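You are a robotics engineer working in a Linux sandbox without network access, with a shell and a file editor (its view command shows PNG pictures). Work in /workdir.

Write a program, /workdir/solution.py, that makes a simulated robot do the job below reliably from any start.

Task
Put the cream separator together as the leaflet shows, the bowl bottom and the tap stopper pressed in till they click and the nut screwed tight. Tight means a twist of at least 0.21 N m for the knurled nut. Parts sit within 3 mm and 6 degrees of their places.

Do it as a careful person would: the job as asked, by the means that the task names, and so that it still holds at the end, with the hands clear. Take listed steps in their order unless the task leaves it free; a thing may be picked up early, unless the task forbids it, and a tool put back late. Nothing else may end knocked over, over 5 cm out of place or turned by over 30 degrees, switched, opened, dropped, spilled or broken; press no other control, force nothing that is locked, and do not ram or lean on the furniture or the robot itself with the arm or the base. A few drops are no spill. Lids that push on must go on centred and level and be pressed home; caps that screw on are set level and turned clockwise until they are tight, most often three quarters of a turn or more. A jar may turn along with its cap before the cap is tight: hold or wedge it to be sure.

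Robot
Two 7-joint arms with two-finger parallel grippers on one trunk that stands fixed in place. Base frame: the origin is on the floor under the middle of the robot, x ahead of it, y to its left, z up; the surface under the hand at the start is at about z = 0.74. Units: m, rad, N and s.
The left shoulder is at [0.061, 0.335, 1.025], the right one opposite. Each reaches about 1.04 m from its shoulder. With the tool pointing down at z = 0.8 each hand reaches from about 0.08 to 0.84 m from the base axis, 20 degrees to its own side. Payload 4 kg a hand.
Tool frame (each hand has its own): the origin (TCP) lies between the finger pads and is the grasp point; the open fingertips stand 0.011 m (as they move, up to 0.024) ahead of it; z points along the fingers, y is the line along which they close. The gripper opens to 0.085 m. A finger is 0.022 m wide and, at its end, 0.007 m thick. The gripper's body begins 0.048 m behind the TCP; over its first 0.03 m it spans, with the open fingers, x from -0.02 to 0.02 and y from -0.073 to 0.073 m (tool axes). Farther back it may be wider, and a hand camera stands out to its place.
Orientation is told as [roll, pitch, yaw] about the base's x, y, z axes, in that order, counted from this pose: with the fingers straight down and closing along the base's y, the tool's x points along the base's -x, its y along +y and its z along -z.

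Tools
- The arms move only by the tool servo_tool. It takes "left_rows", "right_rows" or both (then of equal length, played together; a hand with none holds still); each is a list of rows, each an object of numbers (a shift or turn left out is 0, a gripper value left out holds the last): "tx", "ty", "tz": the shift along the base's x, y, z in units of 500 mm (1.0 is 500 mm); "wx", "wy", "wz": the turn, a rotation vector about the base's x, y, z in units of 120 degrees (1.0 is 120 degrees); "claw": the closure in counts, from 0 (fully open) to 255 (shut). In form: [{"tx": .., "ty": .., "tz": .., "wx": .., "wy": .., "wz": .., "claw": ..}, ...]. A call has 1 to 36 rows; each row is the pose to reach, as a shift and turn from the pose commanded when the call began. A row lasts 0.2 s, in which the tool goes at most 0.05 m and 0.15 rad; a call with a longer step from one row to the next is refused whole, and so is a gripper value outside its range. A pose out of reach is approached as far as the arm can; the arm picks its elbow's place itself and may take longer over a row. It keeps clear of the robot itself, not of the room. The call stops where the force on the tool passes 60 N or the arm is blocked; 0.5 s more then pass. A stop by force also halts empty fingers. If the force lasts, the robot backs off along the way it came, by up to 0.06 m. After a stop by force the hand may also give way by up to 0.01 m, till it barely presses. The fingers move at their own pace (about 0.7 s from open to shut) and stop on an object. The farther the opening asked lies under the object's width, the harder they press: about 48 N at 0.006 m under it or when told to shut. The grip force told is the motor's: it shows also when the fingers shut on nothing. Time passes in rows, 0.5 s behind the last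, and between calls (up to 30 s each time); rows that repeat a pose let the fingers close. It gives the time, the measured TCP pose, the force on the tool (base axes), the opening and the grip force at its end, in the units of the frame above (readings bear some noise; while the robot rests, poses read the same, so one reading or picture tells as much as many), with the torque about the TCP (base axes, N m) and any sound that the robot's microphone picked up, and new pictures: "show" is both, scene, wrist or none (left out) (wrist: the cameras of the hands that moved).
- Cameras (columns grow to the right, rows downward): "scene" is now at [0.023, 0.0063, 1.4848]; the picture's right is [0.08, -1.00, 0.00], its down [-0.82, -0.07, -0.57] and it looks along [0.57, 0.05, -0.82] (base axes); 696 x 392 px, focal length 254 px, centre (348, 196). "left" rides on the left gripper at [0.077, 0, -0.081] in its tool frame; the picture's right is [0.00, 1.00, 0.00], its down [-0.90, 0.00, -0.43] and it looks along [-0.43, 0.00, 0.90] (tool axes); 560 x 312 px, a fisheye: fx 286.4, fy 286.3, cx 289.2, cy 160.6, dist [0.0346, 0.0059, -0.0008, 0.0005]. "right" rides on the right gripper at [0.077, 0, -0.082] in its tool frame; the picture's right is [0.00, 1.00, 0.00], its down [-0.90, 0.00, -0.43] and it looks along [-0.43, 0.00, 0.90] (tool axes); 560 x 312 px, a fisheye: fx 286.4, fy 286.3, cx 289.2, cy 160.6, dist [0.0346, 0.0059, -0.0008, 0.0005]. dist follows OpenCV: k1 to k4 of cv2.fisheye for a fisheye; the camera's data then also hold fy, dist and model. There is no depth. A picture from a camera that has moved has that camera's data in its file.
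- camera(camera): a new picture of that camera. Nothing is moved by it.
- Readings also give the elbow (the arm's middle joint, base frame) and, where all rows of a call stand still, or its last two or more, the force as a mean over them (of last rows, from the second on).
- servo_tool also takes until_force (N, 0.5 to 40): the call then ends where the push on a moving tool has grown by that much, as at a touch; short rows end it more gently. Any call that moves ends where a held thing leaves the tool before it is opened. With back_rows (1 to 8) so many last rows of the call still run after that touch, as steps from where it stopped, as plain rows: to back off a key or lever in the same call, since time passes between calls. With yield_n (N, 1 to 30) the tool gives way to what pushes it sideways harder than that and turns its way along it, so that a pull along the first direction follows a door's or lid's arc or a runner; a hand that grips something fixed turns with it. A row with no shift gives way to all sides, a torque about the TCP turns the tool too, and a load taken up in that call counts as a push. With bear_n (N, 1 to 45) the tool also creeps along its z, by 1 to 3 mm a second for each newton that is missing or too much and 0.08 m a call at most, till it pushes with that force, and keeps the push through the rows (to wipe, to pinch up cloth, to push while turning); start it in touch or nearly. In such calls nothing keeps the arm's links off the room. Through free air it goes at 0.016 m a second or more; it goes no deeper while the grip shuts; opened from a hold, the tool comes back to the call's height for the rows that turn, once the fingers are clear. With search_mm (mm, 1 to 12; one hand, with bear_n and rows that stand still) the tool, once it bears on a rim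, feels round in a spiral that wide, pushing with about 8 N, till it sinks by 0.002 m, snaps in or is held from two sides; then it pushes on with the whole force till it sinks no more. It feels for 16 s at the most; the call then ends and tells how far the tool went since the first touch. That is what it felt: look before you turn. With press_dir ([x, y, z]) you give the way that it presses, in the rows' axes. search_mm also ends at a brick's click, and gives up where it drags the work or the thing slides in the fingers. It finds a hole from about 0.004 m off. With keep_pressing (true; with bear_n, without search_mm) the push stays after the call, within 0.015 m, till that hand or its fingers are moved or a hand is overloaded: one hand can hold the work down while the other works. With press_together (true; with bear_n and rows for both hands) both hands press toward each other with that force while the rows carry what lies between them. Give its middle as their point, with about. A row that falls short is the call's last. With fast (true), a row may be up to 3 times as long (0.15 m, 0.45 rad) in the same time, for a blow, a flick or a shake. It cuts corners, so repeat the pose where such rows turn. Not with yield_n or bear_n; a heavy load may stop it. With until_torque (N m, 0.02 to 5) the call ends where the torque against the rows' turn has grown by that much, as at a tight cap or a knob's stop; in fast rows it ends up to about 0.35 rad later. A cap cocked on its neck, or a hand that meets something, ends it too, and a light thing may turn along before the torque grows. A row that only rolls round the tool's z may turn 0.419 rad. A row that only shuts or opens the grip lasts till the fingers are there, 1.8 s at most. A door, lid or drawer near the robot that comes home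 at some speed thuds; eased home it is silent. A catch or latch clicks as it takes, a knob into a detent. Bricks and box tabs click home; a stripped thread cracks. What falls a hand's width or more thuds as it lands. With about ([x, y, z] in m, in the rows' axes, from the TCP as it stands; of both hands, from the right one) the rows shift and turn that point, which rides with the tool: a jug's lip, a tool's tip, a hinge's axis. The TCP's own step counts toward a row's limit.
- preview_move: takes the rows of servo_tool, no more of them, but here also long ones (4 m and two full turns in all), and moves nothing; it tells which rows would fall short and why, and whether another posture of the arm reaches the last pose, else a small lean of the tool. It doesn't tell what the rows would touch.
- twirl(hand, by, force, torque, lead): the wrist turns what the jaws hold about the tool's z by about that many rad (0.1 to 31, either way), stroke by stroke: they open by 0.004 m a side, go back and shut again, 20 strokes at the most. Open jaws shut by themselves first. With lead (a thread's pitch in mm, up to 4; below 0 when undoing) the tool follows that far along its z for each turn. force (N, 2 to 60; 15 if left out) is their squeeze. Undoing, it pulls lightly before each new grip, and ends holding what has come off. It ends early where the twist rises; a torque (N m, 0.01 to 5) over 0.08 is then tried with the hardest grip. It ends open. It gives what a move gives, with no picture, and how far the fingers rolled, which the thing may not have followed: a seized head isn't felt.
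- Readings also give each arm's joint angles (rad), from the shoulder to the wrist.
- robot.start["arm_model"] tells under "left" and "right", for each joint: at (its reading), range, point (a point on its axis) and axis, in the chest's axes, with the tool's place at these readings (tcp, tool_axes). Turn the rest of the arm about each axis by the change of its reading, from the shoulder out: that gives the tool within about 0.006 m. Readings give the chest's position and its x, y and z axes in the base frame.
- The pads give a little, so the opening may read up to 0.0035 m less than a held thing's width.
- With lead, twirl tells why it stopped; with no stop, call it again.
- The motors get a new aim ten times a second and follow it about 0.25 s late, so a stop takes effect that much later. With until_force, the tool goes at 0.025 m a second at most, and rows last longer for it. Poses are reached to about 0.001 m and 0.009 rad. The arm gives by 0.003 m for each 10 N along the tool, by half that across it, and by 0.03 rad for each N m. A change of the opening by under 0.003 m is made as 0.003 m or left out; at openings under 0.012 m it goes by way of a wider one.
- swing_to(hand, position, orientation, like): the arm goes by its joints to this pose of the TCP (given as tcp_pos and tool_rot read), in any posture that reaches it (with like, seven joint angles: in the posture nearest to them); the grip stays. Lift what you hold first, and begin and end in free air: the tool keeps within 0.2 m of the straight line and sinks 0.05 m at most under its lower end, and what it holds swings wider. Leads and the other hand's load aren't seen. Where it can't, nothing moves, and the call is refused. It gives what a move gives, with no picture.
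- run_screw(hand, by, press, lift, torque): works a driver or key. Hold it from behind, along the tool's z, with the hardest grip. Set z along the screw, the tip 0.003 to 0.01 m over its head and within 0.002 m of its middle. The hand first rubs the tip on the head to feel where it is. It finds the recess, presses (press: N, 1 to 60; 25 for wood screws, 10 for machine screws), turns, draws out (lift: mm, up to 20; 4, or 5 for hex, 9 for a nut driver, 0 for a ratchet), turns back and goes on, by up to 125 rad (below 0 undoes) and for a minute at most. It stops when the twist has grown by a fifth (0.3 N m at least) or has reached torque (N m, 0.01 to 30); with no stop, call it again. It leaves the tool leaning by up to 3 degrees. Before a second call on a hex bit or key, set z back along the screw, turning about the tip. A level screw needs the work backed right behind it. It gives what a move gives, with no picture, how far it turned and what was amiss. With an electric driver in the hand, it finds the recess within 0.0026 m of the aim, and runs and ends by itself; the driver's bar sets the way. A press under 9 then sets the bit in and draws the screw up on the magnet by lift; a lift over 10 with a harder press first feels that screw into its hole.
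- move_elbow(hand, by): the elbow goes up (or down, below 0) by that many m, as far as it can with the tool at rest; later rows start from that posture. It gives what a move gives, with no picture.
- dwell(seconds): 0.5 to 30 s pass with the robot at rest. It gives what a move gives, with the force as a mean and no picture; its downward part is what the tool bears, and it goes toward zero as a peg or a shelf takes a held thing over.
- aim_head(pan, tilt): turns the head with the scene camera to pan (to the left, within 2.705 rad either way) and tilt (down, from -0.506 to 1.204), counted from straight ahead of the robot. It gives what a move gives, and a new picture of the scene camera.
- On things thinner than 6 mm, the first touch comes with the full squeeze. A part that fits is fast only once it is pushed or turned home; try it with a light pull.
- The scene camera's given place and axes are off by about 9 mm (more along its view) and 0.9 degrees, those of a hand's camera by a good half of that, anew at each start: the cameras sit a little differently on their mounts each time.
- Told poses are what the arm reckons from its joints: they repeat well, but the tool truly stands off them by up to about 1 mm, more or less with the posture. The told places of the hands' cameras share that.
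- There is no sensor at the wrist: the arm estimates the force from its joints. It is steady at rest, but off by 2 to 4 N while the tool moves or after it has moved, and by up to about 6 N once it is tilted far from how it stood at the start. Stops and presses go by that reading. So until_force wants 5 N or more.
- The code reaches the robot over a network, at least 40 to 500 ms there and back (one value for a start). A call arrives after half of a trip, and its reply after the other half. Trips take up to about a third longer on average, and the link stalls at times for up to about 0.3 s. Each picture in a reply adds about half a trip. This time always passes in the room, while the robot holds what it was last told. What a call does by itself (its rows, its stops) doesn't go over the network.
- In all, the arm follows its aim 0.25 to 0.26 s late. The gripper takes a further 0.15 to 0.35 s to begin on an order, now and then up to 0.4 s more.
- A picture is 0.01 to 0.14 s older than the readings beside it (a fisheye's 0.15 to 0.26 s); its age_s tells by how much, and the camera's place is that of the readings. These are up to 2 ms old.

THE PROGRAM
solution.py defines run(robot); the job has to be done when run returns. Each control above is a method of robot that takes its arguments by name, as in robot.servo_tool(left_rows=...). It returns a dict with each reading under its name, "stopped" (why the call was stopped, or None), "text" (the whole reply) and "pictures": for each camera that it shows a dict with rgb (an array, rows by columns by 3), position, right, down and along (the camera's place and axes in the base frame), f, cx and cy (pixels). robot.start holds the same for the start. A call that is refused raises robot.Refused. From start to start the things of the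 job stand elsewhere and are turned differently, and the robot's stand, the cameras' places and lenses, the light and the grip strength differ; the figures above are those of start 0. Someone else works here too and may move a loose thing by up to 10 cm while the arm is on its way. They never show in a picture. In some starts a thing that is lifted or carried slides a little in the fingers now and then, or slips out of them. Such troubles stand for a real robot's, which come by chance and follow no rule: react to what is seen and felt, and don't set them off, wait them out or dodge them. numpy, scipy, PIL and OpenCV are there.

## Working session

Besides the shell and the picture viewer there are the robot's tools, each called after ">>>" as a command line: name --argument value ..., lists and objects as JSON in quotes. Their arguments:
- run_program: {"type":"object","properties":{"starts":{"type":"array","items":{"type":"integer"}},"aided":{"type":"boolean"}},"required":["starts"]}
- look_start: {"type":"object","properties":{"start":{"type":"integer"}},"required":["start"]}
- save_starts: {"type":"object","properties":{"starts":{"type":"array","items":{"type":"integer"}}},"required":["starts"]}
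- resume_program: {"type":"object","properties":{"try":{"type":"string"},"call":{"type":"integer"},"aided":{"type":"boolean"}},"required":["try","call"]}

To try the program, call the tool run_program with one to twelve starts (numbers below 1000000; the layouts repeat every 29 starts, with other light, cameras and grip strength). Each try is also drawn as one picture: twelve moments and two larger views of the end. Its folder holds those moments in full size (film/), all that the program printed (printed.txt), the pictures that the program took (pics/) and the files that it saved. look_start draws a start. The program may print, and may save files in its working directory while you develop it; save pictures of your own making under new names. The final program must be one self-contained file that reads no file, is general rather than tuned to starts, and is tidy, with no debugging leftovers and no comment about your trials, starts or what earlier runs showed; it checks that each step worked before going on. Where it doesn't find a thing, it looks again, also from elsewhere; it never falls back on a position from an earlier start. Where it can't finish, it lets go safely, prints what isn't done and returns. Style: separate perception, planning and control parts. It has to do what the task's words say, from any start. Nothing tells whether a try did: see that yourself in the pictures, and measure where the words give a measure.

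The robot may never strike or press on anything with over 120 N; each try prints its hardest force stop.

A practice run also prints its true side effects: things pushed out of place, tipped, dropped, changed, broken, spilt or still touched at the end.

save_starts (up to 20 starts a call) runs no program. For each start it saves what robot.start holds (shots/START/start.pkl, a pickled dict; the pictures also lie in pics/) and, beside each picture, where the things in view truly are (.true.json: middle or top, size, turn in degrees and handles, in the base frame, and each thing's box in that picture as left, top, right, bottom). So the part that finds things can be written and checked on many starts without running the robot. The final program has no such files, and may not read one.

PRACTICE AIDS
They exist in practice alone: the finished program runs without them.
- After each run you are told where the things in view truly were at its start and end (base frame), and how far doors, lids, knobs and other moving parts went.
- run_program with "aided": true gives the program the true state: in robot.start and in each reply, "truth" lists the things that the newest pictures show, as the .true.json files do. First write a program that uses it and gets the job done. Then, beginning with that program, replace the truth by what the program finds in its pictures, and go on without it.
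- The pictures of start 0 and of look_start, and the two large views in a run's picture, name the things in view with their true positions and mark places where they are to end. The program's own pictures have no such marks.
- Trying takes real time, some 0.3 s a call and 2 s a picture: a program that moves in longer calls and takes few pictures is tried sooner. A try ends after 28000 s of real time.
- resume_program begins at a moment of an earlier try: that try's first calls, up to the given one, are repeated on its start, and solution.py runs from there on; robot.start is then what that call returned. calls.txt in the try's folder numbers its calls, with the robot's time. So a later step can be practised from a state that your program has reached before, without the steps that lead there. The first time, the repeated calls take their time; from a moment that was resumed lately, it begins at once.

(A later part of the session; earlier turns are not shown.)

```bash
cd /workdir; cat src/a_geometry.py src/b_shapes.py
```

```text
"""Assembles a hand-cranked cream separator with a two-armed robot.

The file has five parts: geometry and shapes, perception, planning, control, and the job itself.
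Lengths are in metres unless a table says millimetres.
"""
import copy
import itertools
from contextlib import suppress
from dataclasses import dataclass
from functools import cached_property, lru_cache

import cv2
import numpy as np
from scipy.linalg import block_diag
from scipy.spatial.transform import Rotation

MM = 0.001
DEG = np.pi / 180
UP = np.array([0.0, 0.0, 1.0])
HANDS = ("left", "right")


# ======================================================================================
# Geometry
# ======================================================================================

def unit(v):
    v = np.asarray(v, float)
    return v / (np.linalg.norm(v, axis=-1, keepdims=True) + 1e-12)


def turn(rotvec):
    return Rotation.from_rotvec(rotvec).as_matrix()


def rotvec_of(matrix):
    return Rotation.from_matrix(matrix).as_rotvec()


def turn_z(angle):
    c, s = np.cos(angle), np.sin(angle)
    return np.array([[c, -s, 0.0], [s, c, 0.0], [0.0, 0.0, 1.0]])


def turn_y(angle):
    c, s = np.cos(angle), np.sin(angle)
    return np.array([[c, 0.0, s], [0.0, 1.0, 0.0], [-s, 0.0, c]])


def angle_between(a, b):
    return float(np.arctan2(np.linalg.norm(np.cross(a, b)), np.dot(a, b)))


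def swing(a, b):
    """Rotation vector of the shortest turn from direction a to direction b."""
    return unit(np.cross(a, b)) * angle_between(a, b)


def wrap(angle):
    return (angle + np.pi) % (2 * np.pi) - np.pi


def heading(v):
    return float(np.arctan2(v[1], v[0]))


def level(angle):
    return np.array([np.cos(angle), np.sin(angle), 0.0])


class Pose:
    """A rigid placement: rotation R (its columns are the axes) and origin p."""

    __slots__ = ("R", "p")

    def __init__(self, p=(0.0, 0.0, 0.0), R=None):
        self.p = np.array(p, float)
        self.R = np.eye(3) if R is None else np.asarray(R, float)

    def __matmul__(self, other):
        return Pose(self.p + self.R @ other.p, self.R @ other.R)

    def inverse(self):
        return Pose(-self.R.T @ self.p, self.R.T)

    def place(self, points):
        return np.asarray(points, float) @ self.R.T + self.p

    def local(self, points):
        return (np.asarray(points, float) - self.p) @ self.R

    def shifted(self, shift):
        return Pose(self.p + shift, self.R)

    def raised(self, height):
        return self.shifted(height * UP)

    def turned(self, rotation, about):
        return Pose(about + rotation @ (self.p - about), rotation @ self.R)

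    @property
    def axis(self):
        return self.R[:, 2]

    @property
    def tilt(self):
        return angle_between(self.axis, UP)

    @property
    def yaw(self):
        return heading(self.R[:, 0])


class Lathe:
    """A solid of revolution about z.

    The outline runs counter-clockwise in the (r, z) plane, in millimetres. A third number at
    a corner tells how well that crease shows in a picture when it is not part of the contour.
    """

    def __init__(self, colour, outline, frame=None):
        table = np.array([(*corner, 0.0)[:3] for corner in outline], float)
        self.colour = colour
        self.frame = frame or Pose()
        self.start = table[:, :2] * MM
        self.crease = table[:, 2]
        self.step = np.roll(self.start, -1, axis=0) - self.start
        self.length = np.linalg.norm(self.step, axis=1)
        self.normal = np.c_[self.step[:, 1], -self.step[:, 0]] / self.length[:, None]
        self.real = (self.start[:, 0] > 0) | (self.step[:, 0] != 0)

    def distance(self, points):
        """Signed distance from points in the shape's frame to the solid."""
        q = self.frame.local(points)
        dr = np.hypot(q[..., 0], q[..., 1])[..., None] + 1e-9 - self.start[:, 0]
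        dz = q[..., 2:] - self.start[:, 1]
        sr, sz = self.step.T
        along = np.clip((dr * sr + dz * sz) / self.length ** 2, 0, 1)
        gap = np.hypot(dr - along * sr, dz - along * sz)[..., self.real].min(-1)
        crossed = ((dz < 0) != (dz < sz)) & (dr < sr * dz / np.where(sz == 0, 1, sz))
        return np.where(crossed.sum(-1) % 2 == 1, -gap, gap)

    def hides(self, points, eye):
        """Which of the points the solid hides from the eye."""
        p = self.frame.local(points)
        d = self.frame.local(eye) - p
        span = np.linalg.norm(d, axis=1, keepdims=True)
        d /= span
        r0, z0 = self.start[self.real].T
        sr, sz = self.step[self.real].T
        sz = np.where(sz == 0, 2e-5, sz)
        r_at, r_rate = r0 + sr / sz * (p[:, 2:] - z0), sr / sz * d[:, 2:]
        a = (d[:, :2] ** 2).sum(1, keepdims=True) - r_rate ** 2 + 1e-15
        b = (p[:, :2] * d[:, :2]).sum(1, keepdims=True) - r_at * r_rate
        c = (p[:, :2] ** 2).sum(1, keepdims=True) - r_at ** 2
        square = b * b - a * c
        root = np.sqrt(np.maximum(square, 0))
        hidden = np.zeros(len(p), bool)
        for s in ((-b - root) / a, (-b + root) / a):
            share = (p[:, 2:] + s * d[:, 2:] - z0) / sz
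            hidden |= ((square > 0) & (s > MM) & (s < span) & (share >= 0) & (share <= 1)).any(1)
        return hidden

    def edges(self, eye, spacing):
        """Points, tangents and weights along the creases and contours that face the eye."""
        e = self.frame.local(eye)
        corner = np.nonzero(self.start[:, 0] > 0)[0]
        count = np.clip(2 * np.pi * self.start[corner, 0] / spacing, 10, 72).astype(int)
        i = np.repeat(corner, count)
        angle = np.concatenate([(np.arange(n) + 0.37 * k) * 2 * np.pi / n for k, n in enumerate(count)])
        cos, sin = np.cos(angle), np.sin(angle)
        r, z = self.start[i].T
        sight = np.c_[e[0] * cos + e[1] * sin - r, e[2] - z]
        after, before = (sight * self.normal[i]).sum(1) > 0, (sight * self.normal[i - 1]).sum(1) > 0
        weight = np.where(after != before, 1.0, self.crease[i] * after)
        out = unit(self.normal[i] + self.normal[i - 1])
        rows = [np.c_[r * cos, r * sin, z, -sin, cos, 0 * z, out[:, 0] * cos, out[:, 0] * sin, out[:, 1],
                      weight][weight > 0]]
        for k in np.nonzero((self.normal[:, 0] > 0.05) & (self.length > 3 * MM))[0]:
            (r0, z0), (nr, nz), (tr, tz) = self.start[k], self.normal[k], self.step[k] / self.length[k]
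            cosine = (nr * r0 - nz * (e[2] - z0)) / (nr * np.hypot(e[0], e[1]) + 1e-12)
            if abs(cosine) < 0.98:
                n = int(np.clip(self.length[k] / spacing, 1, 24))
                r, z = (self.start[k] + self.step[k] * (np.arange(n)[:, None] + 0.5) / n).T
                for side in (-1, 1):
                    c, s, _ = level(heading(e) + side * np.arccos(cosine))
                    rest = np.tile([tr * c, tr * s, tz, nr * c, nr * s, nz, 1.0], (n, 1))
                    rows.append(np.c_[r * c, r * s, z, rest])
        rows = np.vstack(rows)
        R = self.frame.R
        return self.frame.place(rows[:, :3]), rows[:, 3:6] @ R.T, rows[:, 6:9] @ R.T, rows[:, 9]

    def surface(self, spacing):
        """Points spread over the surface, with their normals."""
        rows = []
        for k in np.nonzero(self.real)[0]:
            rings = max(1, round(self.length[k] / spacing))
            for j in range(rings):
                r, z = self.start[k] + self.step[k] * (j + 0.5) / rings
                n = max(3, round(2 * np.pi * r / spacing * min(1.0, self.length[k] / spacing)))
                angle = (np.arange(n) + 0.37 * (j + k)) * 2 * np.pi / n
                cos, sin, (nr, nz) = np.cos(angle), np.sin(angle), self.normal[k]
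                rows.append(np.c_[r * cos, r * sin, np.full(n, z), nr * cos, nr * sin, np.full(n, nz)])
        rows = np.vstack(rows)
        return self.frame.place(rows[:, :3]), rows[:, 3:] @ self.frame.R.T

    def corners(self, spacing):
        """Points around every circle of the outline."""
        rings = []
        for r, z in self.start:
            angle = np.linspace(0, 2 * np.pi, max(8, round(2 * np.pi * r / spacing)), endpoint=False)
            rings.append(np.c_[r * np.cos(angle), r * np.sin(angle), np.full(len(angle), z)])
        return self.frame.place(np.vstack(rings))


class Box:
    """A box between two opposite corners, given in millimetres."""

    def __init__(self, colour, low, high, frame=None, crease=0.0):
        low, high = np.array(low) * MM, np.array(high) * MM
        self.colour, self.crease = colour, crease
        self.half = np.abs(high - low) / 2
        self.frame = (frame or Pose()) @ Pose((low + high) / 2)

    def distance(self, points):
        q = np.abs(self.frame.local(points)) - self.half
        return np.linalg.norm(np.maximum(q, 0), axis=-1) + np.minimum(q.max(-1), 0)

    def hides(self, points, eye):
        p = self.frame.local(points)
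        d = self.frame.local(eye) - p + 1e-12
        a, b = (-self.half - p) / d, (self.half - p) / d
        enter, leave = np.minimum(a, b).max(1), np.maximum(a, b).min(1)
        return (enter < leave) & (leave * np.linalg.norm(d, axis=1) > MM) & (enter < 1)

    def edges(self, eye, spacing):
        e, axes, rows = self.frame.local(eye), np.eye(3), [np.zeros((0, 10))]
        for k, si, sj in itertools.product(range(3), (-1, 1), (-1, 1)):
            i, j = (k + 1) % 3, (k + 2) % 3
            facing = int(si * e[i] > self.half[i]) + int(sj * e[j] > self.half[j])
            weight = (0.0, 1.0, self.crease)[facing]
            if weight:
                n = int(np.clip(2 * self.half[k] / spacing, 1, 40))
                out = si * axes[i] + sj * axes[j]
                points = (out + axes[k] * ((2 * np.arange(n)[:, None] + 1) / n - 1)) * self.half
                rows.append(np.c_[points, np.tile([*axes[k], *unit(out), weight], (n, 1))])
        rows = np.vstack(rows)
        R = self.frame.R
        return self.frame.place(rows[:, :3]), rows[:, 3:6] @ R.T, rows[:, 6:9] @ R.T, rows[:, 9]

    def surface(self, spacing):
        counts = np.maximum(1, np.round(2 * self.half / spacing)).astype(int)
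        ticks = [(2 * np.arange(n) + 1) / n - 1 for n in counts]
        points, normals = [], []
        for k, side in itertools.product(range(3), (-1, 1)):
            grid = np.array(list(itertools.product(*[[side] if i == k else ticks[i] for i in range(3)])))
            points.append(grid * self.half)
            normals.append(np.tile(side * np.eye(3)[k], (len(grid), 1)))
        return self.frame.place(np.vstack(points)), np.vstack(normals) @ self.frame.R.T

    def corners(self, spacing):
        """Points along the twelve edges."""
        ticks = [np.linspace(-1, 1, max(2, int(np.ceil(2 * h / spacing)) + 1)) for h in self.half]
        grid = np.array(list(itertools.product(*ticks)))
        return self.frame.place(grid[(np.abs(grid) == 1).sum(1) >= 2] * self.half)


class Shape:
    """The union of solids. Those in `plain` take up room but are not matched in pictures."""

    def __init__(self, solids, plain=(), symmetric=True):
        self.seen, self.solids, self.symmetric = list(solids), [*solids, *plain], symmetric
        rough = np.vstack([s.corners(5 * MM) for s in self.solids])
        self.low, self.high = rough.min(0), rough.max(0)
        self.centre = (self.low + self.high) / 2
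        self.radius = np.linalg.norm(rough - self.centre, axis=1).max()
        self.hull = np.vstack([s.corners(np.clip(self.radius / 12, 3 * MM, 12 * MM)) for s in self.solids])
        self.spacing = float(np.clip(self.radius / 12, 2 * MM, 12 * MM))
        skins = [s.surface(1.5 * self.spacing) for s in self.seen]
        self.skin = np.vstack([points for points, _ in skins])
        self.skin_normal = np.vstack([normals for _, normals in skins])
        self.skin_colour = np.concatenate([[s.colour] * len(points) for s, (points, _) in zip(self.seen, skins)])

    @cached_property
    def body(self):
        """The shape without what sticks out from it sideways."""
        return self if self.symmetric else Shape(self.seen[:1])

    @cached_property
    def pipe(self):
        """What sticks out from the shape sideways."""
        return Shape(self.seen[1:])

    @cached_property
    def dense(self):
        """Points all over the surface, at most 2 mm apart."""
        return np.vstack([points for s in self.solids for points in (s.surface(2 * MM)[0], s.corners(2 * MM))])

    def distance(self, points):
        return np.min([s.distance(points) for s in self.solids], axis=0)

    def hides(self, points, eye):
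        return np.any([s.hides(points, eye) for s in self.solids], axis=0)

    def edges(self, eye, spacing=None):
        """Visible edge points with their tangents, outward directions, weights and colours."""
        parts = [s.edges(eye, spacing or self.spacing) for s in self.seen]
        colour = np.concatenate([np.full(len(part[0]), s.colour) for s, part in zip(self.seen, parts)])
        points, tangents, out, weight = (np.concatenate(column) for column in zip(*parts))
        keep = ~self.hides(points + 0.2 * MM * out, eye)
        return points[keep], tangents[keep], out[keep], weight[keep], colour[keep]

    def visible_skin(self, eye, most=120):
        facing = np.nonzero((unit(eye - self.skin) * self.skin_normal).sum(1) > 0.3)[0]
        facing = facing[::len(facing) // most + 1]
        facing = facing[~self.hides(self.skin[facing] + 0.3 * MM * self.skin_normal[facing], eye)]
        return self.skin[facing], self.skin_colour[facing]


@dataclass(eq=False)
class Thing:
    """A shape at a place."""

    name: str
    shape: Shape
    pose: Pose
    score: float = 0.0

    @property
    def centre(self):
        return self.pose.place(self.shape.centre)

    def at(self, pose):
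        return Thing(self.name, self.shape, pose)

    def distance(self, points):
        return self.shape.distance(self.pose.local(points))

    def hides(self, points, eye):
        to_centre, rays = self.centre - eye, unit(points - eye)
        near = np.linalg.norm(np.cross(rays, to_centre), axis=1) < self.shape.radius
        hidden = np.zeros(len(points), bool)
        if near.any():
            hidden[near] = self.shape.hides(self.pose.local(points[near]), self.pose.local(eye))
        return hidden


def hidden_by(things, points, eye):
    return np.any([np.zeros(len(points), bool), *(thing.hides(points, eye) for thing in things)], axis=0)


# ======================================================================================
# Shapes of the parts, the fixtures and the gripper (millimetres)
# ======================================================================================

TEAL, WOOD, RED, ORANGE, YELLOW, BRASS, BLUE, WHITE, STEEL, BLACK, DARK = range(11)


def rod(colour, radius, start, end):
    start, end = np.array(start, float), np.array(end, float)
    length = np.linalg.norm(end - start)
    return Lathe(colour, [(0, 0), (radius, 0), (radius, length), (0, length)],
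                 Pose(start * MM, turn(swing(UP, end - start))))


DISC_PEGS = list(itertools.product((-132, -44), (90, 0, -90)))
NECKED_PEG = (44, 0)

SHAPES = {
    "bowl bottom": Shape([
        Lathe(STEEL, [(0, 11), (5.3, 11), (5.3, 1.9), (7.2, 0, .5), (37, 0, .6), (37, 10, .6), (30.2, 10),
                      (30.2, 12, .3), (28.5, 14, .6), (6.3, 14), (6.3, 75, .5), (6.6, 75.2), (6.6, 87.5),
                      (4.8, 90, .6), (0, 90)])]),
    "rubber ring": Shape([Lathe(RED, [(30.7, 0), (36.1, 0), (35.9, 5.4), (30.6, 5.6)])]),
    "milk distributor": Shape([
        Lathe(BRASS, [(7.2, 2), (9.3, 0), (27, 0), (27, 1.4), (14, 16.8, .3), (10.4, 16.8), (10.4, 48, .6),
                      (9, 50), (7.1, 50, .8)])]),
    "cone disc": Shape([
        Lathe(STEEL, [(11, 15.4), (13.5, 14.8), (27.4, 0), (28, 1.7), (14.6, 16.5, .8), (10.9, 16.7, .8)])]),
    "necked disc": Shape([
        Lathe(BLUE, [(10.7, 15.8), (13.5, 14.6), (27.2, 0), (28, 1.3), (14.3, 15.7), (14.4, 28.2, .3),
                     (10.9, 28.6, .6)])]),
    "bowl hood": Shape([
        Lathe(STEEL, [(7, 59), (16, 57), (16, 47), (32, 29), (32, 0, .5), (35.9, 0, .5), (36, 30.7, .6),
                      (19.4, 48.1, .4), (19.6, 61.5, .8), (7, 61.5, 1)])]),
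    "knurled nut": Shape([Lathe(BRASS, [(6.9, 2), (8.6, 0, 1), (15.7, 0, .6), (16.1, 13, .6), (6.9, 13, 1)])]),
    "skim milk spout": Shape([
        Lathe(WHITE, [(27.7, 63.8), (51, 36), (50.6, 0), (54, 0), (54, 6), (58.5, 6.2), (58.8, 67.9, .3),
                      (54.9, 67.4, .4), (55.5, 37), (27.6, 67, .3)]),
        rod(WHITE, 8, (57, 0, 46), (127.3, 0, 36))], symmetric=False),
    "cream spout": Shape([
        Lathe(YELLOW, [(23.2, 20), (51, 8), (51, 0), (54, 0), (54, 6), (58.3, 6), (58.7, 35.7, .3), (55, 35, .4),
                       (55, 10), (22.5, 23, .3)]),
        rod(YELLOW, 8, (57, 0, 20), (117, 0, 12))], symmetric=False),
    "float chamber": Shape([
        Lathe(STEEL, [(3.6, 7), (51, 7), (50.5, 0), (54, 0), (54, 6), (58, 6), (58.8, 39.8, .5), (56.2, 38.5, .6),
                      (55.4, 26, .4), (28.5, 14.4, .4), (27.2, 10.7, .3), (3.4, 11, 1)])]),
    "milk float": Shape([
        Lathe(ORANGE, [(0, 0), (23, 0), (24.8, 3), (25, 10.6), (22.4, 14.2, .2), (6.6, 15), (6, 24.2, .3),
                       (0, 24.2)])]),
    "milk tank": Shape([
        Lathe(STEEL, [(0, 4), (51, 4), (50.5, 0), (54, 0), (54, 6), (57.2, 6), (84.2, 38.6, .4), (87.6, 92.6, .6),
                      (86.2, 92.5, .6), (83, 39.2, .4), (57, 8.4, .4), (0, 8.4)]),
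        Lathe(BRASS, [(6.8, 8.4), (12.4, 8.4, .6), (12.6, 25.6, .5), (7.9, 26.4, .5), (6.8, 24)])]),
    "tap stopper": Shape([
        Lathe(WHITE, [(0, 0.4), (4.4, 0.4), (5.9, 3), (6, 88.3), (0, 88.3)]),
        Lathe(DARK, [(0, 88.3), (12.6, 88.3), (12.6, 104), (0, 104)])]),
    "base": Shape([
        Lathe(RED, [(0, 10), (59, 10), (46.2, 29.6), (45.8, 64.8), (60.4, 79), (61, 97.4, .3), (55.2, 95.9, .6),
                    (55, 89.5, .2), (0, 89.5)]),
        Box(RED, (-74.1, -69, 2), (74.1, 69, 9.2))],
        plain=[rod(RED, 18, (40, 0, 58), (76, 0, 58)), rod(STEEL, 7, (76, 0, 58), (89, 0, 58)),
               rod(STEEL, 5, (83, 0, 58), (83, 48, 78)), rod(WOOD, 10, (88, 48, 78), (135, 48, 78)),
               rod(STEEL, 5, (0, 0, 88), (0, 0, 100))], symmetric=False),
    "board": Shape(
        [Box(WOOD, (-171.8, -129.3, 0.8), (171.8, 129.3, 10))],
        plain=[rod(WOOD, 16, (132, -90, 10), (132, -90, 40)),
               Box(WOOD, (5, -79, 10), (83, -71, 20)), Box(WOOD, (5, -109, 10), (83, -101, 20)),
               *(rod(WOOD, 9, (x, y, 10), (x, y, 36)) for x, y in (*DISC_PEGS, NECKED_PEG))], symmetric=False),
    "leaflet": Shape(
        [Box(WHITE, (0, -214, 0), (4, 214, 315), Pose(R=turn_y(29 * DEG)))],
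        plain=[Box(WHITE, (x, -214, 0), (200, 214, 1.7 * x)) for x in (20, 50, 90, 150)], symmetric=False),
}

PAD_LENGTH = 37.5 * MM
MAX_GAP = 85 * MM


def fingertip(gap):
    """How far the fingertips stand ahead of the TCP at an opening; they swing on 56.7 mm links."""
    return np.sqrt(56.7 ** 2 - (37 - (MAX_GAP - gap) / MM / 2) ** 2) * MM - 32.3 * MM


def finger_pads(gap):
    half, tip = gap / 2 / MM, fingertip(gap) / MM
    return [Box(BLACK, (-11, side * (half + 0.2), tip - PAD_LENGTH / MM), (11, side * (half + 6.6), tip), crease=0.7)
            for side in (-1, 1)]


def finger_links(gap):
    """The backs of the fingers and the links that carry them."""
    half, tip = gap / 2 / MM, fingertip(gap) / MM
    solids = []
    for side in (-1, 1):
        solids.append(Box(BLACK, (-9.5, side * (half + 6), tip - 40), (9.5, side * (half + 14), tip - 6)))
        for width, start, end in ((19.5, (half + 7, tip - 45), (12.7, -81)),
                                  (15, (half + 7, tip - 43), (half + 26, tip - 50)),
                                  (15, (half + 26, tip - 50), (63 + half / 14, tip - 97))):
            start, end = (np.array([0, side * y, z]) for y, z in (start, end))
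            frame = Pose(start * MM, turn(swing(UP, end - start)))
            solids.append(Box(BLACK, (-width, -6, -5), (width, 6, np.linalg.norm(end - start) + 5), frame))
    return solids


HAND_BODY = [
    Box(BLACK, (-16, -26, -100), (16, 26, -48)),
    Box(BLACK, (-20, -42, -100), (20, 42, -66)),
    rod(BLACK, 39, (0, 0, -150), (0, 0, -98)),
    Box(BLACK, (-56, -19, -124), (-27, 19, -81)),
    Box(BLACK, (63, -16, -118), (101, 16, -81)),
    Box(WHITE, (35, -46, -165), (86, 46, -123)),
    rod(WHITE, 48, (0, 0, -350), (0, 0, -150)),
]
```

```bash
cd /workdir; cat src/f_planning.py
```

```text
# ======================================================================================
# Planning: grips, free room and ways
# ======================================================================================

@dataclass(frozen=True)
class Grip:
    """A way to take a part, in millimetres and degrees.

    The pads close across the part's axis (radius 0) or on its wall. The point at `height` lies
    `depth` behind the fingertips. With a `band` of heights, the fingertips stop short of its far end,
    and what they cover of it is centred. The fingers lean from the part's axis, about the line
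    along which they close, by one of `leans`; that line is turned by `roll` toward the part's axis.
    A high `cost` tells that the grip is not exact, which matters little on the way to the table. To get
    hold of a thin rim that lies on the ground, the fingertips are sent lower by `sink`, so that they brush it.
    """

    radius: float
    height: float
    depth: float
    width: float
    opening: float
    leans: tuple
    band: tuple = None
    squeeze: float = 7.0
    cost: float = 0.0
    roll: float = 0.0
    sink: float = 0.0

    @property
    def closed(self):
        """The opening that is asked for to hold the part, in metres."""
        return max(self.width - self.squeeze, 0) * MM

    def holds(self, gap):
        """Whether an opening of the closed fingers shows that the part is between them."""
        return self.closed + 0.35 * (self.width * MM - self.closed) < gap < (self.width + 6) * MM

    def tool(self, lean):
        """The tool's pose in the part's frame."""
        R = turn([self.roll * DEG, 0, 0]) @ turn_y(lean * DEG) @ TOOL_DOWN
        tips = np.array([0, self.radius, self.height]) + self.depth * R[:, 2]
        if self.band:
            pad = np.mgrid[-11:11.1:0.5, 0:1, -PAD_LENGTH / MM:0.1:0.5].reshape(3, -1).T @ R.T
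            heights, (low, high) = tips[2] + pad[:, 2], self.band
            rise = max(low - heights.min(), 0) if abs(lean) <= 90 else min(high - heights.max(), 0)
            tips += (-tips[0] - pad[np.abs(heights + rise - (low + high) / 2) <= (high - low) / 2, 0].mean(), 0, rise)
        return Pose(tips * MM - fingertip(self.width * MM) * R[:, 2], R)


@dataclass(frozen=True)
class Part:
    """What the job needs to know about a kind of part, in millimetres and degrees.

    `seat` is its height over the table when in place, `proud` how much higher it rests before it is
    pressed or screwed home, `drop` how far it may slide down by itself, and `spout` its heading on
    the base. It is put there with a lean of at most `most_lean`; some leans have an extra cost. From
    `lookout` over its place on, nothing hides it from the hand's camera.
    """

    seat: float
    grips: tuple
    most_lean: float = 50
    lean_costs: tuple = ()
    drop: float = 0.0
    spout: float = 0.0
    proud: float = 0.0
    lookout: float = 0.0


SIDEWAYS = (60, 75, 90, 105)
UPENDED = (120, 130, 140, 160, 180)


def wall_grips(radius, width, band, opening, leans=(0, 12, 24, 36, 48, 60), **options):
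    height = band[leans[0] > 90]
    return tuple(Grip(side * radius, height, 5, width, opening, leans, band, **options) for side in (-1, 1))


def skirt_grips(depth):
    return wall_grips(52.3, 3.5, (0, depth), 14, UPENDED, cost=1)


PARTS = {
    "bowl bottom": Part(92, (Grip(0, 42, 12, 14, 32, (50, 58, 66, 74, 82, 90, 100, 111, 125, 140)),
                             Grip(0, 58, 9, 14, 32, (40, 50, 58, 66, 74, 82, 90, 100, 111, 125), cost=0.3),
                             Grip(0, 72, 12, 14, 32, (0, 15, 30), cost=0.3),
                             Grip(0, 76, 8, 14, 28, (45, *SIDEWAYS, 120), cost=1.5),
                             Grip(0, 5, 6, 74, 85, (105, *UPENDED), cost=2),
                             *(Grip(-37 * side, 7, 20, 14, 28, (0,), cost=2, roll=90 * side) for side in (-1, 1))),
                        most_lean=91, proud=7),
    "rubber ring": Part(102, (*wall_grips(33.3, 5.4, (0.6, 5.6), 15, (0, 24, 36, 42, 48, 55, 62)),
                              Grip(0, 3, 3, 72, 85, (0, 48, 55, 62, 70), (0.6, 5.6), cost=4)), drop=5),
    "milk distributor": Part(106, (Grip(0, 38, 12, 21, 40, (0, 10, 20, 30, 40, 50, *SIDEWAYS)),
                                   Grip(0, 42, 6, 21, 36, (0, 20, 40, *SIDEWAYS, 120), cost=0.5),
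                                   Grip(0, 1, 4.5, 54, 66, (105, *UPENDED), squeeze=5, cost=1))),
    "cone disc": Part(111, (Grip(0, 1, 4.5, 56, 68, (0, 8, 16, 24, *SIDEWAYS, *UPENDED), squeeze=5),
                            Grip(0, 1, 4.5, 56, 64, (0, 15, 30, 45), (1, 3), squeeze=5, cost=0.6, sink=2)), drop=18),
    "necked disc": Part(135, (Grip(0, 22, 5, 28.7, 44, (0, 10, 20, 30, 45), (16.5, 28.4)),
                              Grip(0, 27, 5, 28.7, 44, SIDEWAYS, cost=1),
                              Grip(0, 1, 4.5, 56, 68, (*SIDEWAYS, *UPENDED), squeeze=5, cost=1))),
    "bowl hood": Part(107, (Grip(0, 55, 5, 39, 56, (0, 10, 20, 30, 40), (49, 61.5)),
                            Grip(0, 58, 6, 39, 56, SIDEWAYS, cost=1),
                            Grip(0, 14, 10, 72, 85, (0, 30, *SIDEWAYS, *UPENDED), cost=1.5))),
    "knurled nut": Part(168.5, (Grip(0, 6.5, 5, 32, 46, (0, 1.5, 3, 12, 24, 36, 48, 132, 140, 160, 180), (1.6, 11.4)),
                                Grip(0, 6.5, 6, 32, 46, (*SIDEWAYS, 120))),
                        most_lean=3, lean_costs=((1.5, 3), (3, 6)), proud=9),
    "skim milk spout": Part(90.5, (*wall_grips(56.9, 3.7, (55, 67.6), 14), *skirt_grips(5.5),
                                   *wall_grips(54.7, 7.8, (0, 24), 18, UPENDED)), spout=180),
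    "cream spout": Part(152.3, (*wall_grips(56.8, 3.7, (19, 35.4), 15), *skirt_grips(5.5)), spout=235),
    "float chamber": Part(181.5, (*wall_grips(57.3, 3, (29.5, 39.2), 15), *skirt_grips(5.5))),
    "milk float": Part(193, (Grip(0, 20, 4, 12.6, 30, (0, 10, 20, 30, 38, 46, 55), (16, 24.2)),
                             Grip(0, 7, 5, 50, 64, (0, 15, 30), (1.6, 12), cost=1),
                             Grip(0, 6, 5, 50, 64, (*SIDEWAYS, *UPENDED), cost=1)), drop=12),
    "milk tank": Part(214, (Grip(0, 17, 5, 25, 42, (0, 6, 12, 18, 24), (10.5, 26)),
                            *wall_grips(86, 3, (62, 92.5), 18, cost=8), *skirt_grips(3.4))),
    "tap stopper": Part(224, (Grip(0, 96, 8, 25.5, 40, (0, 15, 30, 40, 50, 58, 66, 76, 90, 105)),
                              Grip(0, 96, 3, 25.5, 40, (40, 50, 58, 66, 76, 90, 105, 120), cost=0.3),
                              *(Grip(0, z, 3, 12, 26, (70, 90, 110, 130, 160, 180), cost=2) for z in (25, 60))),
                        most_lean=67, lean_costs=((30, 2), (40, 2), (50, 2)), proud=7, lookout=90),
}

FORK = Grip(0, 10, 6, 16, 34, (0, 15, 30, 45, 60, 75))
KNOB = Grip(0, 96, 8, 25.5, 40, (-45, -30, -15, 0, 15, 30, 45))

STEPS = ("bowl bottom", "rubber ring", "milk distributor", *["cone disc"] * 6, "necked disc", "bowl hood",
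         "knurled nut", "skim milk spout", "cream spout", "float chamber", "milk float", "milk tank", "tap stopper")
DISC_PITCH = 4 * MM


def seats_on(base):
    """Every part in its place, in the order of the leaflet."""
    return [Thing(name, SHAPES[name], Pose(base.p + (PARTS[name].seat * MM + DISC_PITCH * STEPS[:k].count(name)) * UP,
                                           turn_z(base.yaw + PARTS[name].spout * DEG))) for k, name in enumerate(STEPS)]


FINE_TURNS = [Pose(R=turn_z(angle)) for angle in np.arange(0, 360, 3) * DEG]
TURNS = FINE_TURNS[::5]
BODY_SHAPE = Shape(HAND_BODY)
FOREARM_SHAPE = Shape([rod(WHITE, 48, (0, 0, z), (0, 0, z + 30)) for z in range(-30, 300, 30)])
AMPLE = 8 * MM
STANDOFF = 45 * MM
PRESS_REACH = 12 * MM
MOST_DROP = 40 * MM
DETOUR_COST = 4.0


@lru_cache(maxsize=None)
def finger_shapes(gap_mm):
    return Shape(finger_pads(gap_mm * MM)), Shape(finger_links(gap_mm * MM))


class Obstacles:
    """The table and some things on it, made ready for many checks of distance."""

    def __init__(self, things):
        self.things = list(things)
        self.hulls = [thing.pose.place(thing.shape.hull) for thing in self.things]
        self.low = np.reshape([hull.min(0) for hull in self.hulls], (-1, 3))
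        self.high = np.reshape([hull.max(0) for hull in self.hulls], (-1, 3))

    def room(self, shape, pose, limit=AMPLE):
        """The distance of a shape at a pose from the nearest obstacle (below 0 in overlap), up to a limit."""
        points = pose.place(shape.hull)
        low, high = points.min(0), points.max(0)
        room, reach = min(limit, low[2] - TABLE), max(limit, 0)
        for k in np.nonzero(((self.low < high + reach) & (self.high > low - reach)).all(1))[0]:
            thing = self.things[k]
            for solid, local in ((thing.shape, thing.pose.local(points)), (shape, pose.local(self.hulls[k]))):
                near = ((local > solid.low - reach) & (local < solid.high + reach)).all(1)
                if near.any():
                    room = min(room, solid.distance(local[near]).min())
        return room

    def hand_room(self, kinematics, pose, gap, limit=AMPLE):
        """How much room the hand and forearm have beyond the least that each piece of them needs."""
        pads, links = finger_shapes(round(gap / MM))
        room = limit
        for shape, need in ((BODY_SHAPE, 6 * MM), (pads, 0.5 * MM), (links, 2 * MM), (FOREARM_SHAPE, 25 * MM)):
            if room > -3 * MM:
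                at = kinematics.forearm(pose) if shape is FOREARM_SHAPE else pose
                room = self.room(shape, at, room + need) - need
        return room


def upright_frame(thing):
    """The thing's pose, turned about its own axis so that its y is level, if its shape allows that."""
    pose = thing.pose
    return Pose(pose.p, turn_z(heading(pose.axis)) @ turn_y(pose.tilt)) if thing.shape.symmetric else pose


def change(shape, before, after):
    """The least motion that takes a shape from one pose to another."""
    R = turn(swing(before.axis, after.axis)) @ before.R if shape.symmetric else after.R
    return Pose(after.p, R) @ before.inverse()


def resting_pose(shape, R):
    """The pose of a turned shape that rests on the table, with its centre over the base frame's origin."""
    return Pose([*-(R @ shape.centre)[:2], TABLE - (shape.hull @ R[2]).min()], R)


def rest_tilt(name):
    """The tilt, in degrees, in which a part is best left on the table."""
    return RESTING_TILTS[name][0] if name == "tap stopper" else 0


def settled(thing):
    """The thing as it comes to rest when it is let go on the table."""
    pose, rest = thing.pose, rest_tilt(thing.name) * DEG
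    if abs(pose.tilt - rest) > 60 * DEG:
        return thing
    R = turn(level(heading(pose.axis) + np.pi / 2) * (rest - pose.tilt)) @ pose.R
    return thing.at(resting_pose(thing.shape, R).shifted(thing.centre * (1, 1, 0)))


@dataclass
class Stop:
    """Where the tool takes or leaves a part (with the part's pose), and the way back from there."""

    tool: Pose
    part: Pose
    way: np.ndarray
    cost: float
    drop: float = 0.0


@dataclass
class Transfer:
    hand: str
    grip: Grip
    pick: Stop
    place: Stop
    cost: float
    final: bool = True


class Planner:
    """Chooses hands, grips and ways among the things that are known."""

    def __init__(self, kinematics, things, shunned):
        self.kinematics, self.things, self.shunned = kinematics, things, shunned

    def obstacles(self, *left_out):
        return Obstacles(thing for thing in self.things if thing not in left_out)

    def ease(self, hand, tools):
        """The cost of tool poses: the arm's strain, the tool's tilt, reaching across, and past trouble."""
        kinematics = self.kinematics[hand]
        p, R = np.array([tool.p for tool in tools]), np.array([tool.R for tool in tools])
        tilt = np.arccos(np.clip(-R[:, 2, 2], -1, 1))
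        across = np.maximum(-np.sign(kinematics.shoulder[1]) * p[:, 1], 0)
        spin = kinematics.upright_posture(p, R)[0][:, 6]
        trouble = sum(2 * np.exp(-((p - pose.p) ** 2).sum(1) / 0.1 ** 2 - ((R - pose.R) ** 2).sum((1, 2)) / 0.3)
                      for side, pose in self.shunned if side == hand)
        return (kinematics.strain(p, R) + 0.8 * tilt ** 2 + 3 * R[:, 2, 1] ** 2 + (across / 0.15) ** 2 + trouble
                + 0.08 * spin ** 2 + np.where((across > 0.25) | (tilt > 92 * DEG), np.inf, 0))

    def stop(self, hand, thing, grip, part, tool, obstacles, most_drop=0.0, straight_up=False):
        """Checks the room for taking or leaving the thing at a pose. Returns None if there is too little."""
        kinematics, opening = self.kinematics[hand], grip.opening * MM
        drop = 0.0
        while (room := min(obstacles.hand_room(kinematics, tool.raised(drop), gap)
                           for gap in (grip.width * MM, opening))) <= 0:
            drop += max(1.5 * MM, 0.1 * MM - room)
            if drop > most_drop:
                return None
        itself = Obstacles([thing.at(part.raised(drop))])
        snug = min(obstacles.room(thing.shape, part), 0) - MM
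        up = unit(UP - tool.R[:, 1] * tool.R[2, 1])
        stops = []
        for extra, way in ((0, up), (0.3, -tool.axis))[:1 if straight_up else 2]:
            least = room
            for back in (0.0, 0.012, 0.026, STANDOFF):
                away = tool.raised(drop).shifted(back * way)
                last = min(near.hand_room(kinematics, away, opening) for near in (itself, obstacles))
                least = min(least, last + 2 * MM)
                if least <= 2 * MM * (room > 2 * MM) or obstacles.room(thing.shape, part.shifted(back * way)) < snug:
                    break
            else:
                if np.isfinite(kinematics.strain(away.p, away.R)):
                    crowding = 1.0 * (1 - min(least / (4 * MM), 1)) ** 2 + 0.3 * (1 - least / AMPLE)
                    narrow = 2.0 * max(1 - last / (5 * MM), 0)
                    stops.append(Stop(tool, part, way, extra + narrow + crowding * (drop == 0) + drop / 0.02, drop))
                    if not narrow:
                        break
        return min(stops, key=lambda stop: stop.cost, default=None)

    def best_stop(self, hand, thing, grip, parts, tools, ease, obstacles, bound, **options):
        best = None
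        for k in np.argsort(ease):
            if ease[k] >= (min(best.cost - 0.15 - best.drop / 0.02, bound) if best else bound):
                break
            stop = self.stop(hand, thing, grip, parts[k], tools[k], obstacles, **options)
            if stop:
                stop.cost += ease[k]
                best = stop if best is None or stop.cost < best.cost else best
        return best

    def grasps(self, part):
        """Every hand, grip and lean for a part, with the tool's pose in the part's frame."""
        for grip in part.grips:
            for lean in sorted({sign * lean for lean in grip.leans for sign in (-1, 1)} - {-180}):
                yield from ((hand, grip, lean, grip.tool(lean)) for hand in HANDS)

    def can_take(self, thing, *left_out, bound=7.0):
< truncated lines 308-318 >
        obstacles = self.obstacles(thing, moved)
        spins, azimuths = (TURNS, TURNS[:1]) if thing.shape.symmetric else (TURNS[:1], TURNS)
        picks, places = [start @ spin for spin in spins], [seat @ spin for spin in spins]
        options = []
        for (hand, grip, lean, held), azimuth in itertools.product(self.grasps(part), azimuths):
            if abs(lean) <= part.most_lean:
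                tools = [[pose @ azimuth @ held for pose in poses] for poses in (picks, places)]
                ease = [self.ease(hand, poses) for poses in tools]
                ease[1] += dict(part.lean_costs).get(abs(lean), 0)
                options.append((grip.cost + ease[0].min() + ease[1].min(), hand, grip, tools, ease))
        best = None
        for least, hand, grip, tools, ease in sorted(options, key=lambda option: option[0]):
            if least >= bound:
                break
            place = self.best_stop(hand, thing, grip, places, tools[1], ease[1], obstacles,
                                   bound - grip.cost - ease[0].min(), most_drop=part.drop * MM, straight_up=True)
            pick = place and self.best_stop(hand, thing, grip, picks, tools[0], ease[0], obstacles,
                                            bound - grip.cost - place.cost)
            if pick and grip.cost + pick.cost + place.cost < bound:
                best = Transfer(hand, grip, pick, place, grip.cost + pick.cost + place.cost)
                bound = best.cost - 0.2
        return best

    def free_places(self, thing, region, count=4):
        """Clear spots on the table, well apart, the handiest first."""
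        taken, places = cv2.dilate((~region).astype(np.uint8), None, iterations=6), []
        for other in self.things:
            if other is not thing:
                cells = np.array(cell_of(other.pose.place(other.shape.hull))[::-1], np.int32).T
                cv2.fillConvexPoly(taken, cv2.convexHull(np.ascontiguousarray(cells)), 1)
        room = cv2.distanceTransform(1 - taken, cv2.DIST_L2, 3) * CELL - thing.shape.radius
        reach = np.min([np.linalg.norm(GRID - k.shoulder[:2], axis=2) for k in self.kinematics.values()], axis=0)
        worth = (np.minimum(room, 0.08) - 0.6 * np.maximum(np.abs(reach - 0.5) - 0.08, 0)
                 - 0.1 * np.linalg.norm(GRID - thing.centre[:2], axis=2))
        worth[room < 0.012] = -np.inf
        while len(places) < count and np.isfinite(worth.max()):
            places.append(GRID.reshape(-1, 2)[worth.argmax()])
            worth[near_cells(places[-1], 0.12)] = -np.inf
        return places

    def settings(self, hand, thing, grip, held, places):
        """Poses of a part and of the tool that holds it, with costs, for leaving the part at some places.

        It is left as it usually rests, or so tilted that it falls into that attitude, or else as it lies now; one that
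        is upside down may be laid on its side. One that lies is best taken again with its top toward a shoulder.
        """
        rest, now = rest_tilt(thing.name), round(thing.pose.tilt / DEG)
        tilts = {now: 6} if now < 125 else {now: 15, 85: 7}
        tilts.update({rest + tilt: 2 * (tilt / 45) ** 2 for tilt in (0, 15, 30, 45, 55)})
        fingers_down = turn_z(-heading(held.axis - 0.1 * held.R[:, 0]))
        hand_points = np.vstack([BODY_SHAPE.hull, finger_shapes(grip.opening)[1].hull])
        parts, tools, costs = [], [], []
        for tilt, cost in tilts.items():
            part = resting_pose(thing.shape, turn_y(tilt * DEG) @ fingers_down)
            tool = part @ held
            drop = max(0, TABLE + 6 * MM - tool.place(hand_points)[:, 2].min())
            if drop < MOST_DROP and tool.axis[2] < 0.05:
                for (k, place), spin in itertools.product(enumerate(places), TURNS[::2]):
                    move = Pose([*place, 0], spin.R)
                    home = self.kinematics["left" if place[1] > 0 else "right"].shoulder[:2] - place
                    askew = 1 - np.cos(heading(spin.R @ part.axis) - heading(home))
                    parts.append(move @ part)
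                    tools.append(move @ tool)
                    costs.append(cost + drop / 0.03 + 0.3 * k + 2 * askew * (60 < tilt < 150))
        return parts, tools, self.ease(hand, tools) + costs if tools else np.array([np.inf])

    def set_down(self, hand, thing, grip, held, places, bound=20.0):
        """The best stop for leaving a thing, which is held in a given way, at one of some free places."""
        return self.best_stop(hand, thing, grip, *self.settings(hand, thing, grip, held, places),
                              self.obstacles(thing), bound, most_drop=MOST_DROP)

    def put_aside(self, thing, region):
        """The best hand and grip for moving the thing to a free place and righting it, or None."""
        return self.to_table(thing, region) or self.to_table(thing, region, spins=FINE_TURNS)

    def to_table(self, thing, region, bound=20.0, spins=TURNS):
        start, obstacles, places = upright_frame(thing), self.obstacles(thing), self.free_places(thing, region)
        options, best = [], None
        for hand, grip, _, held in self.grasps(PARTS[thing.name]):
            tools = [start @ spin @ held for spin in spins]
            ease = self.ease(hand, tools) + min(grip.cost, 2)
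            if ease.min() < bound:
                rest = self.settings(hand, thing, grip, held, places)[2].min()
                options.append((ease.min() + rest, rest, hand, grip, tools, ease))
        for least, rest, hand, grip, tools, ease in sorted(options, key=lambda option: option[0]):
            if least >= bound:
                break
            pick = self.best_stop(hand, thing, grip, [start] * len(tools), tools, ease, obstacles, bound - rest)
            place = pick and self.set_down(hand, thing, grip, start.inverse() @ pick.tool, places, bound - pick.cost)
            if place and pick.cost + place.cost < bound:
                best = Transfer(hand, grip, pick, place, pick.cost + place.cost, final=False)
                bound = best.cost - 0.2
        return best

    def detour(self, thing, seat, region, bound):
        """A transfer to a free place from which the thing gets to its seat, both for less than the bound; or None."""
        for _ in range(6):
            first = self.to_table(thing, region, min(bound, 20))
            if not first:
                break
            left = settled(thing.at(first.place.part))
            if self.to_seat(left, seat, min(bound - first.cost, 14), moved=thing):
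                return first
            region = region & ~near_cells(left.centre, 0.15)
        return None

    def next_transfer(self, thing, seat, region):
        """Brings the thing to its seat or, if that is too awkward, to where it can be taken better."""
        direct = self.to_seat(thing, seat)
        spare = direct.cost - DETOUR_COST if direct else np.inf
        return spare > 0 and self.detour(thing, seat, region, spare) or direct or self.put_aside(thing, region)

    def handiest(self, choices, gap, *left_out):
        """Of some series of tool poses, each with a cost, the easiest that has room, and the hand for it."""
        obstacles = self.obstacles(*left_out)
        rated = [(cost + self.ease(hand, poses).mean(), hand, poses) for cost, poses in choices for hand in HANDS]
        for cost, hand, poses in sorted(rated, key=lambda choice: choice[0]):
            if np.isfinite(cost) and all(obstacles.hand_room(self.kinematics[hand], pose, gap) > 0 for pose in poses):
                return hand, poses
        return None, None

    def press(self, point):
        """A hand, and poses on its way down to a point with shut fingertips, as upright as the arm allows."""
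        choices = []
        for side, lean in itertools.product(range(0, 360, 30), range(-30, 31, 5)):
            R = tool_axes(side * DEG, lean * DEG)
            tool = Pose(point - R @ (-np.clip(lean / 20, -1, 1) * 9 * MM, 0, fingertip(0)), R)
            choices.append((0.15 * abs(lean), [tool.raised(STANDOFF), tool.raised(PRESS_REACH)]))
        return self.handiest(choices, 0.0)

    def turn_by_pipe(self, spout, angle):
        """A hand and its poses for turning a spout with open fingers: over the pipe's end, along the arc, and away."""
        pipe, choices = spout.shape.pipe, []
        end = spout.pose @ Pose((pipe.high[0] - 15 * MM, 0, pipe.low[2]))
        play = np.sign(angle) * (FORK.opening - FORK.width) / 2 * MM * spout.pose.R[:, 1]
        for spin, lean in itertools.product((0, np.pi), FORK.leans):
            first = end @ Pose(R=turn_z(spin)) @ FORK.tool(lean * np.cos(spin))
            arc = [first.shifted(play).turned(turn_z(share * angle), spout.pose.p) for share in np.linspace(0, 1, 7)]
            last = first.turned(turn_z(angle), spout.pose.p)
            over, away = (pose.shifted(-STANDOFF * pose.axis) for pose in (first, last))
            choices.append((0.0, [over, first, *arc, last, away]))
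        return self.handiest(choices, FORK.opening * MM, spout)

    def shift_by_knob(self, stopper, shift):
        """A hand and its poses for shifting the stopper with what it is fast in: over it, at it, shifted, and away."""
        choices = []
        for spin, lean in itertools.product(TURNS[::2], KNOB.leans):
            first = stopper.pose @ spin @ KNOB.tool(lean)
            last = first.shifted(shift)
            choices.append((0.02 * abs(lean), [first.raised(STANDOFF), first, last, last.raised(STANDOFF)]))
        return self.handiest(choices, KNOB.opening * MM, stopper)

    def hover(self, hand, thing, target, tool):
        """How far over its target a part is clear of all that it goes onto or into and, if the arm can, in view."""
        obstacles = self.obstacles()
        for height in np.arange(0.12, 0.014, -0.004):
            if obstacles.room(thing.shape, target.raised(height), 0.011) < 0.01:
                break
        higher = np.arange(PARTS[thing.name].lookout * MM, height, -0.01)
        reached = [rise for rise in higher if np.isfinite(self.kinematics[hand].strain(tool.p + rise * UP, tool.R))]
        return max([height + 0.004, *reached])

    def viewpoints(self, hand, mount, thing, distance, earlier):
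        """Tool poses that have the thing in view at about a distance, each with a cost."""
        obstacles, centre = self.obstacles(), thing.centre
        points = thing.pose.place(thing.shape.skin[::len(thing.shape.skin) // 30 + 1])
        poses = [Pose(centre - R @ (0.015, 0, ahead + 0.4 * thing.shape.radius), R)
                 for side, lean in itertools.product(range(0, 360, 30), (-10, 10, 30))
                 for R in [tool_axes(side * DEG, lean * DEG)] for ahead in (distance, distance + 0.08)]
        sights = unit([(pose @ mount).p - centre for pose in poses])
        costs = self.ease(hand, poses) + np.tile((0, 1.5), len(poses) // 2)
        for view in earlier:
            costs += 3 * np.exp(-((sights - unit(view.camera.p - centre)) ** 2).sum(1) / 0.4 ** 2)
        choices = []
        for k in np.argsort(costs):
            if np.isfinite(costs[k]) and len(choices) < 8 and obstacles.hand_room(
                    self.kinematics[hand], poses[k], MAX_GAP, 0.021) > 0.02:
                eye = (poses[k] @ mount).p
                hidden = hidden_by([other for other in self.things if other is not thing], points, eye)
                choices.append((costs[k] + 4 * hidden.mean(), poses[k]))
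        return choices

    def ways(self, hand, start, goal):
        """Ways from one tool pose to another, the lowest first: up, across and down."""
        kinematics, low, high = self.kinematics[hand], *sorted((start.p[2], goal.p[2]))
        for height in sorted({*(low + np.arange(0, 0.5, 0.03)), high}):
            a, b = (kinematics.eased(pose, height) if height > pose.p[2] else pose for pose in (start, goal))
            up = [*glide(start, a, 0.025), a] if a is not start else []
            down = [b, *glide(b, goal, 0.02)] if b is not goal else []
            yield [*up, *glide(a, b), *down]
            yield [*up, *kinematics.sweep(a, b), *down]
            for share in (0.5, 0.1, 0.9) if height >= high else ():
                middle = a.p + share * (b.p - a.p)
                easy = kinematics.within_reach(Pose(middle, tool_axes(heading(middle - kinematics.shoulder), 20 * DEG)),
                                               0.66)
                yield [*up, *kinematics.sweep(a, easy), *kinematics.sweep(easy, b), *down]

    def route(self, hand, start, goal, gap, held=None):
        """The lowest way with room from one tool pose to another, or None.

        The pose of a held thing is given in the tool's frame. Near the two ends, as little room will
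        do as there is at the end itself.
        """
        kinematics, obstacles, limit = self.kinematics[hand], self.obstacles(), 0.03

        def rooms(pose):
            return np.array([obstacles.hand_room(kinematics, pose, gap, limit),
                             obstacles.room(held.shape, pose @ held.pose, limit) if held else limit])

        def need(pose):
            return np.minimum(margin, np.min([room - 2 * MM + widening * max(np.hypot(*(pose.p - end.p)[:2]) - 0.01, 0)
                                              for end, room in ends], axis=0))

        def is_clear(path):
            found = np.zeros((len(path), 2))
            for k in np.argsort(np.abs(np.arange(len(path)) - len(path) // 2) % 4, kind="stable"):
                found[k] = rooms(path[k])
                if (found[k] < need(path[k])).any():
                    return False
            between = (pose for k, (a, b) in enumerate(zip(path, path[1:])) if found[k:k + 2].min() < limit - MM
                       for pose in glide(a, b, 8 * MM, 0.05)[:-1])
            return all((rooms(pose) >= 0.7 * need(pose) - MM).all() for pose in between)

        def way_out(end):
            """The poses that lead sideways from an end to where the way up is free."""
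            for distance, angle in [(0, 0), *itertools.product((0.025, 0.05, 0.08, 0.12), range(0, 360, 30))]:
                aside = [end, *glide(end, end.shifted(distance * level(angle * DEG)), 0.015)]
                path = aside + glide(aside[-1], kinematics.eased(aside[-1], end.p[2] + 0.12), 0.025)
                if kinematics.can_follow(path) and is_clear(path):
                    return aside
            return [end]

        ends = [(end, rooms(end)) for end in (start, goal)]
        for margin, widening, dodge in ((0.02, 0.15, False), (0.008, 0.04, False), (0.005, 0.03, True), (0, 0, True)):
            first, last = (way_out(end) if dodge else [end] for end in (start, goal))
            for middle in self.ways(hand, first[-1], last[-1]):
                path = [*first, *middle, *last[-2::-1]]
                if kinematics.can_follow(path) and is_clear(path):
                    return path[1:]
        return None
```

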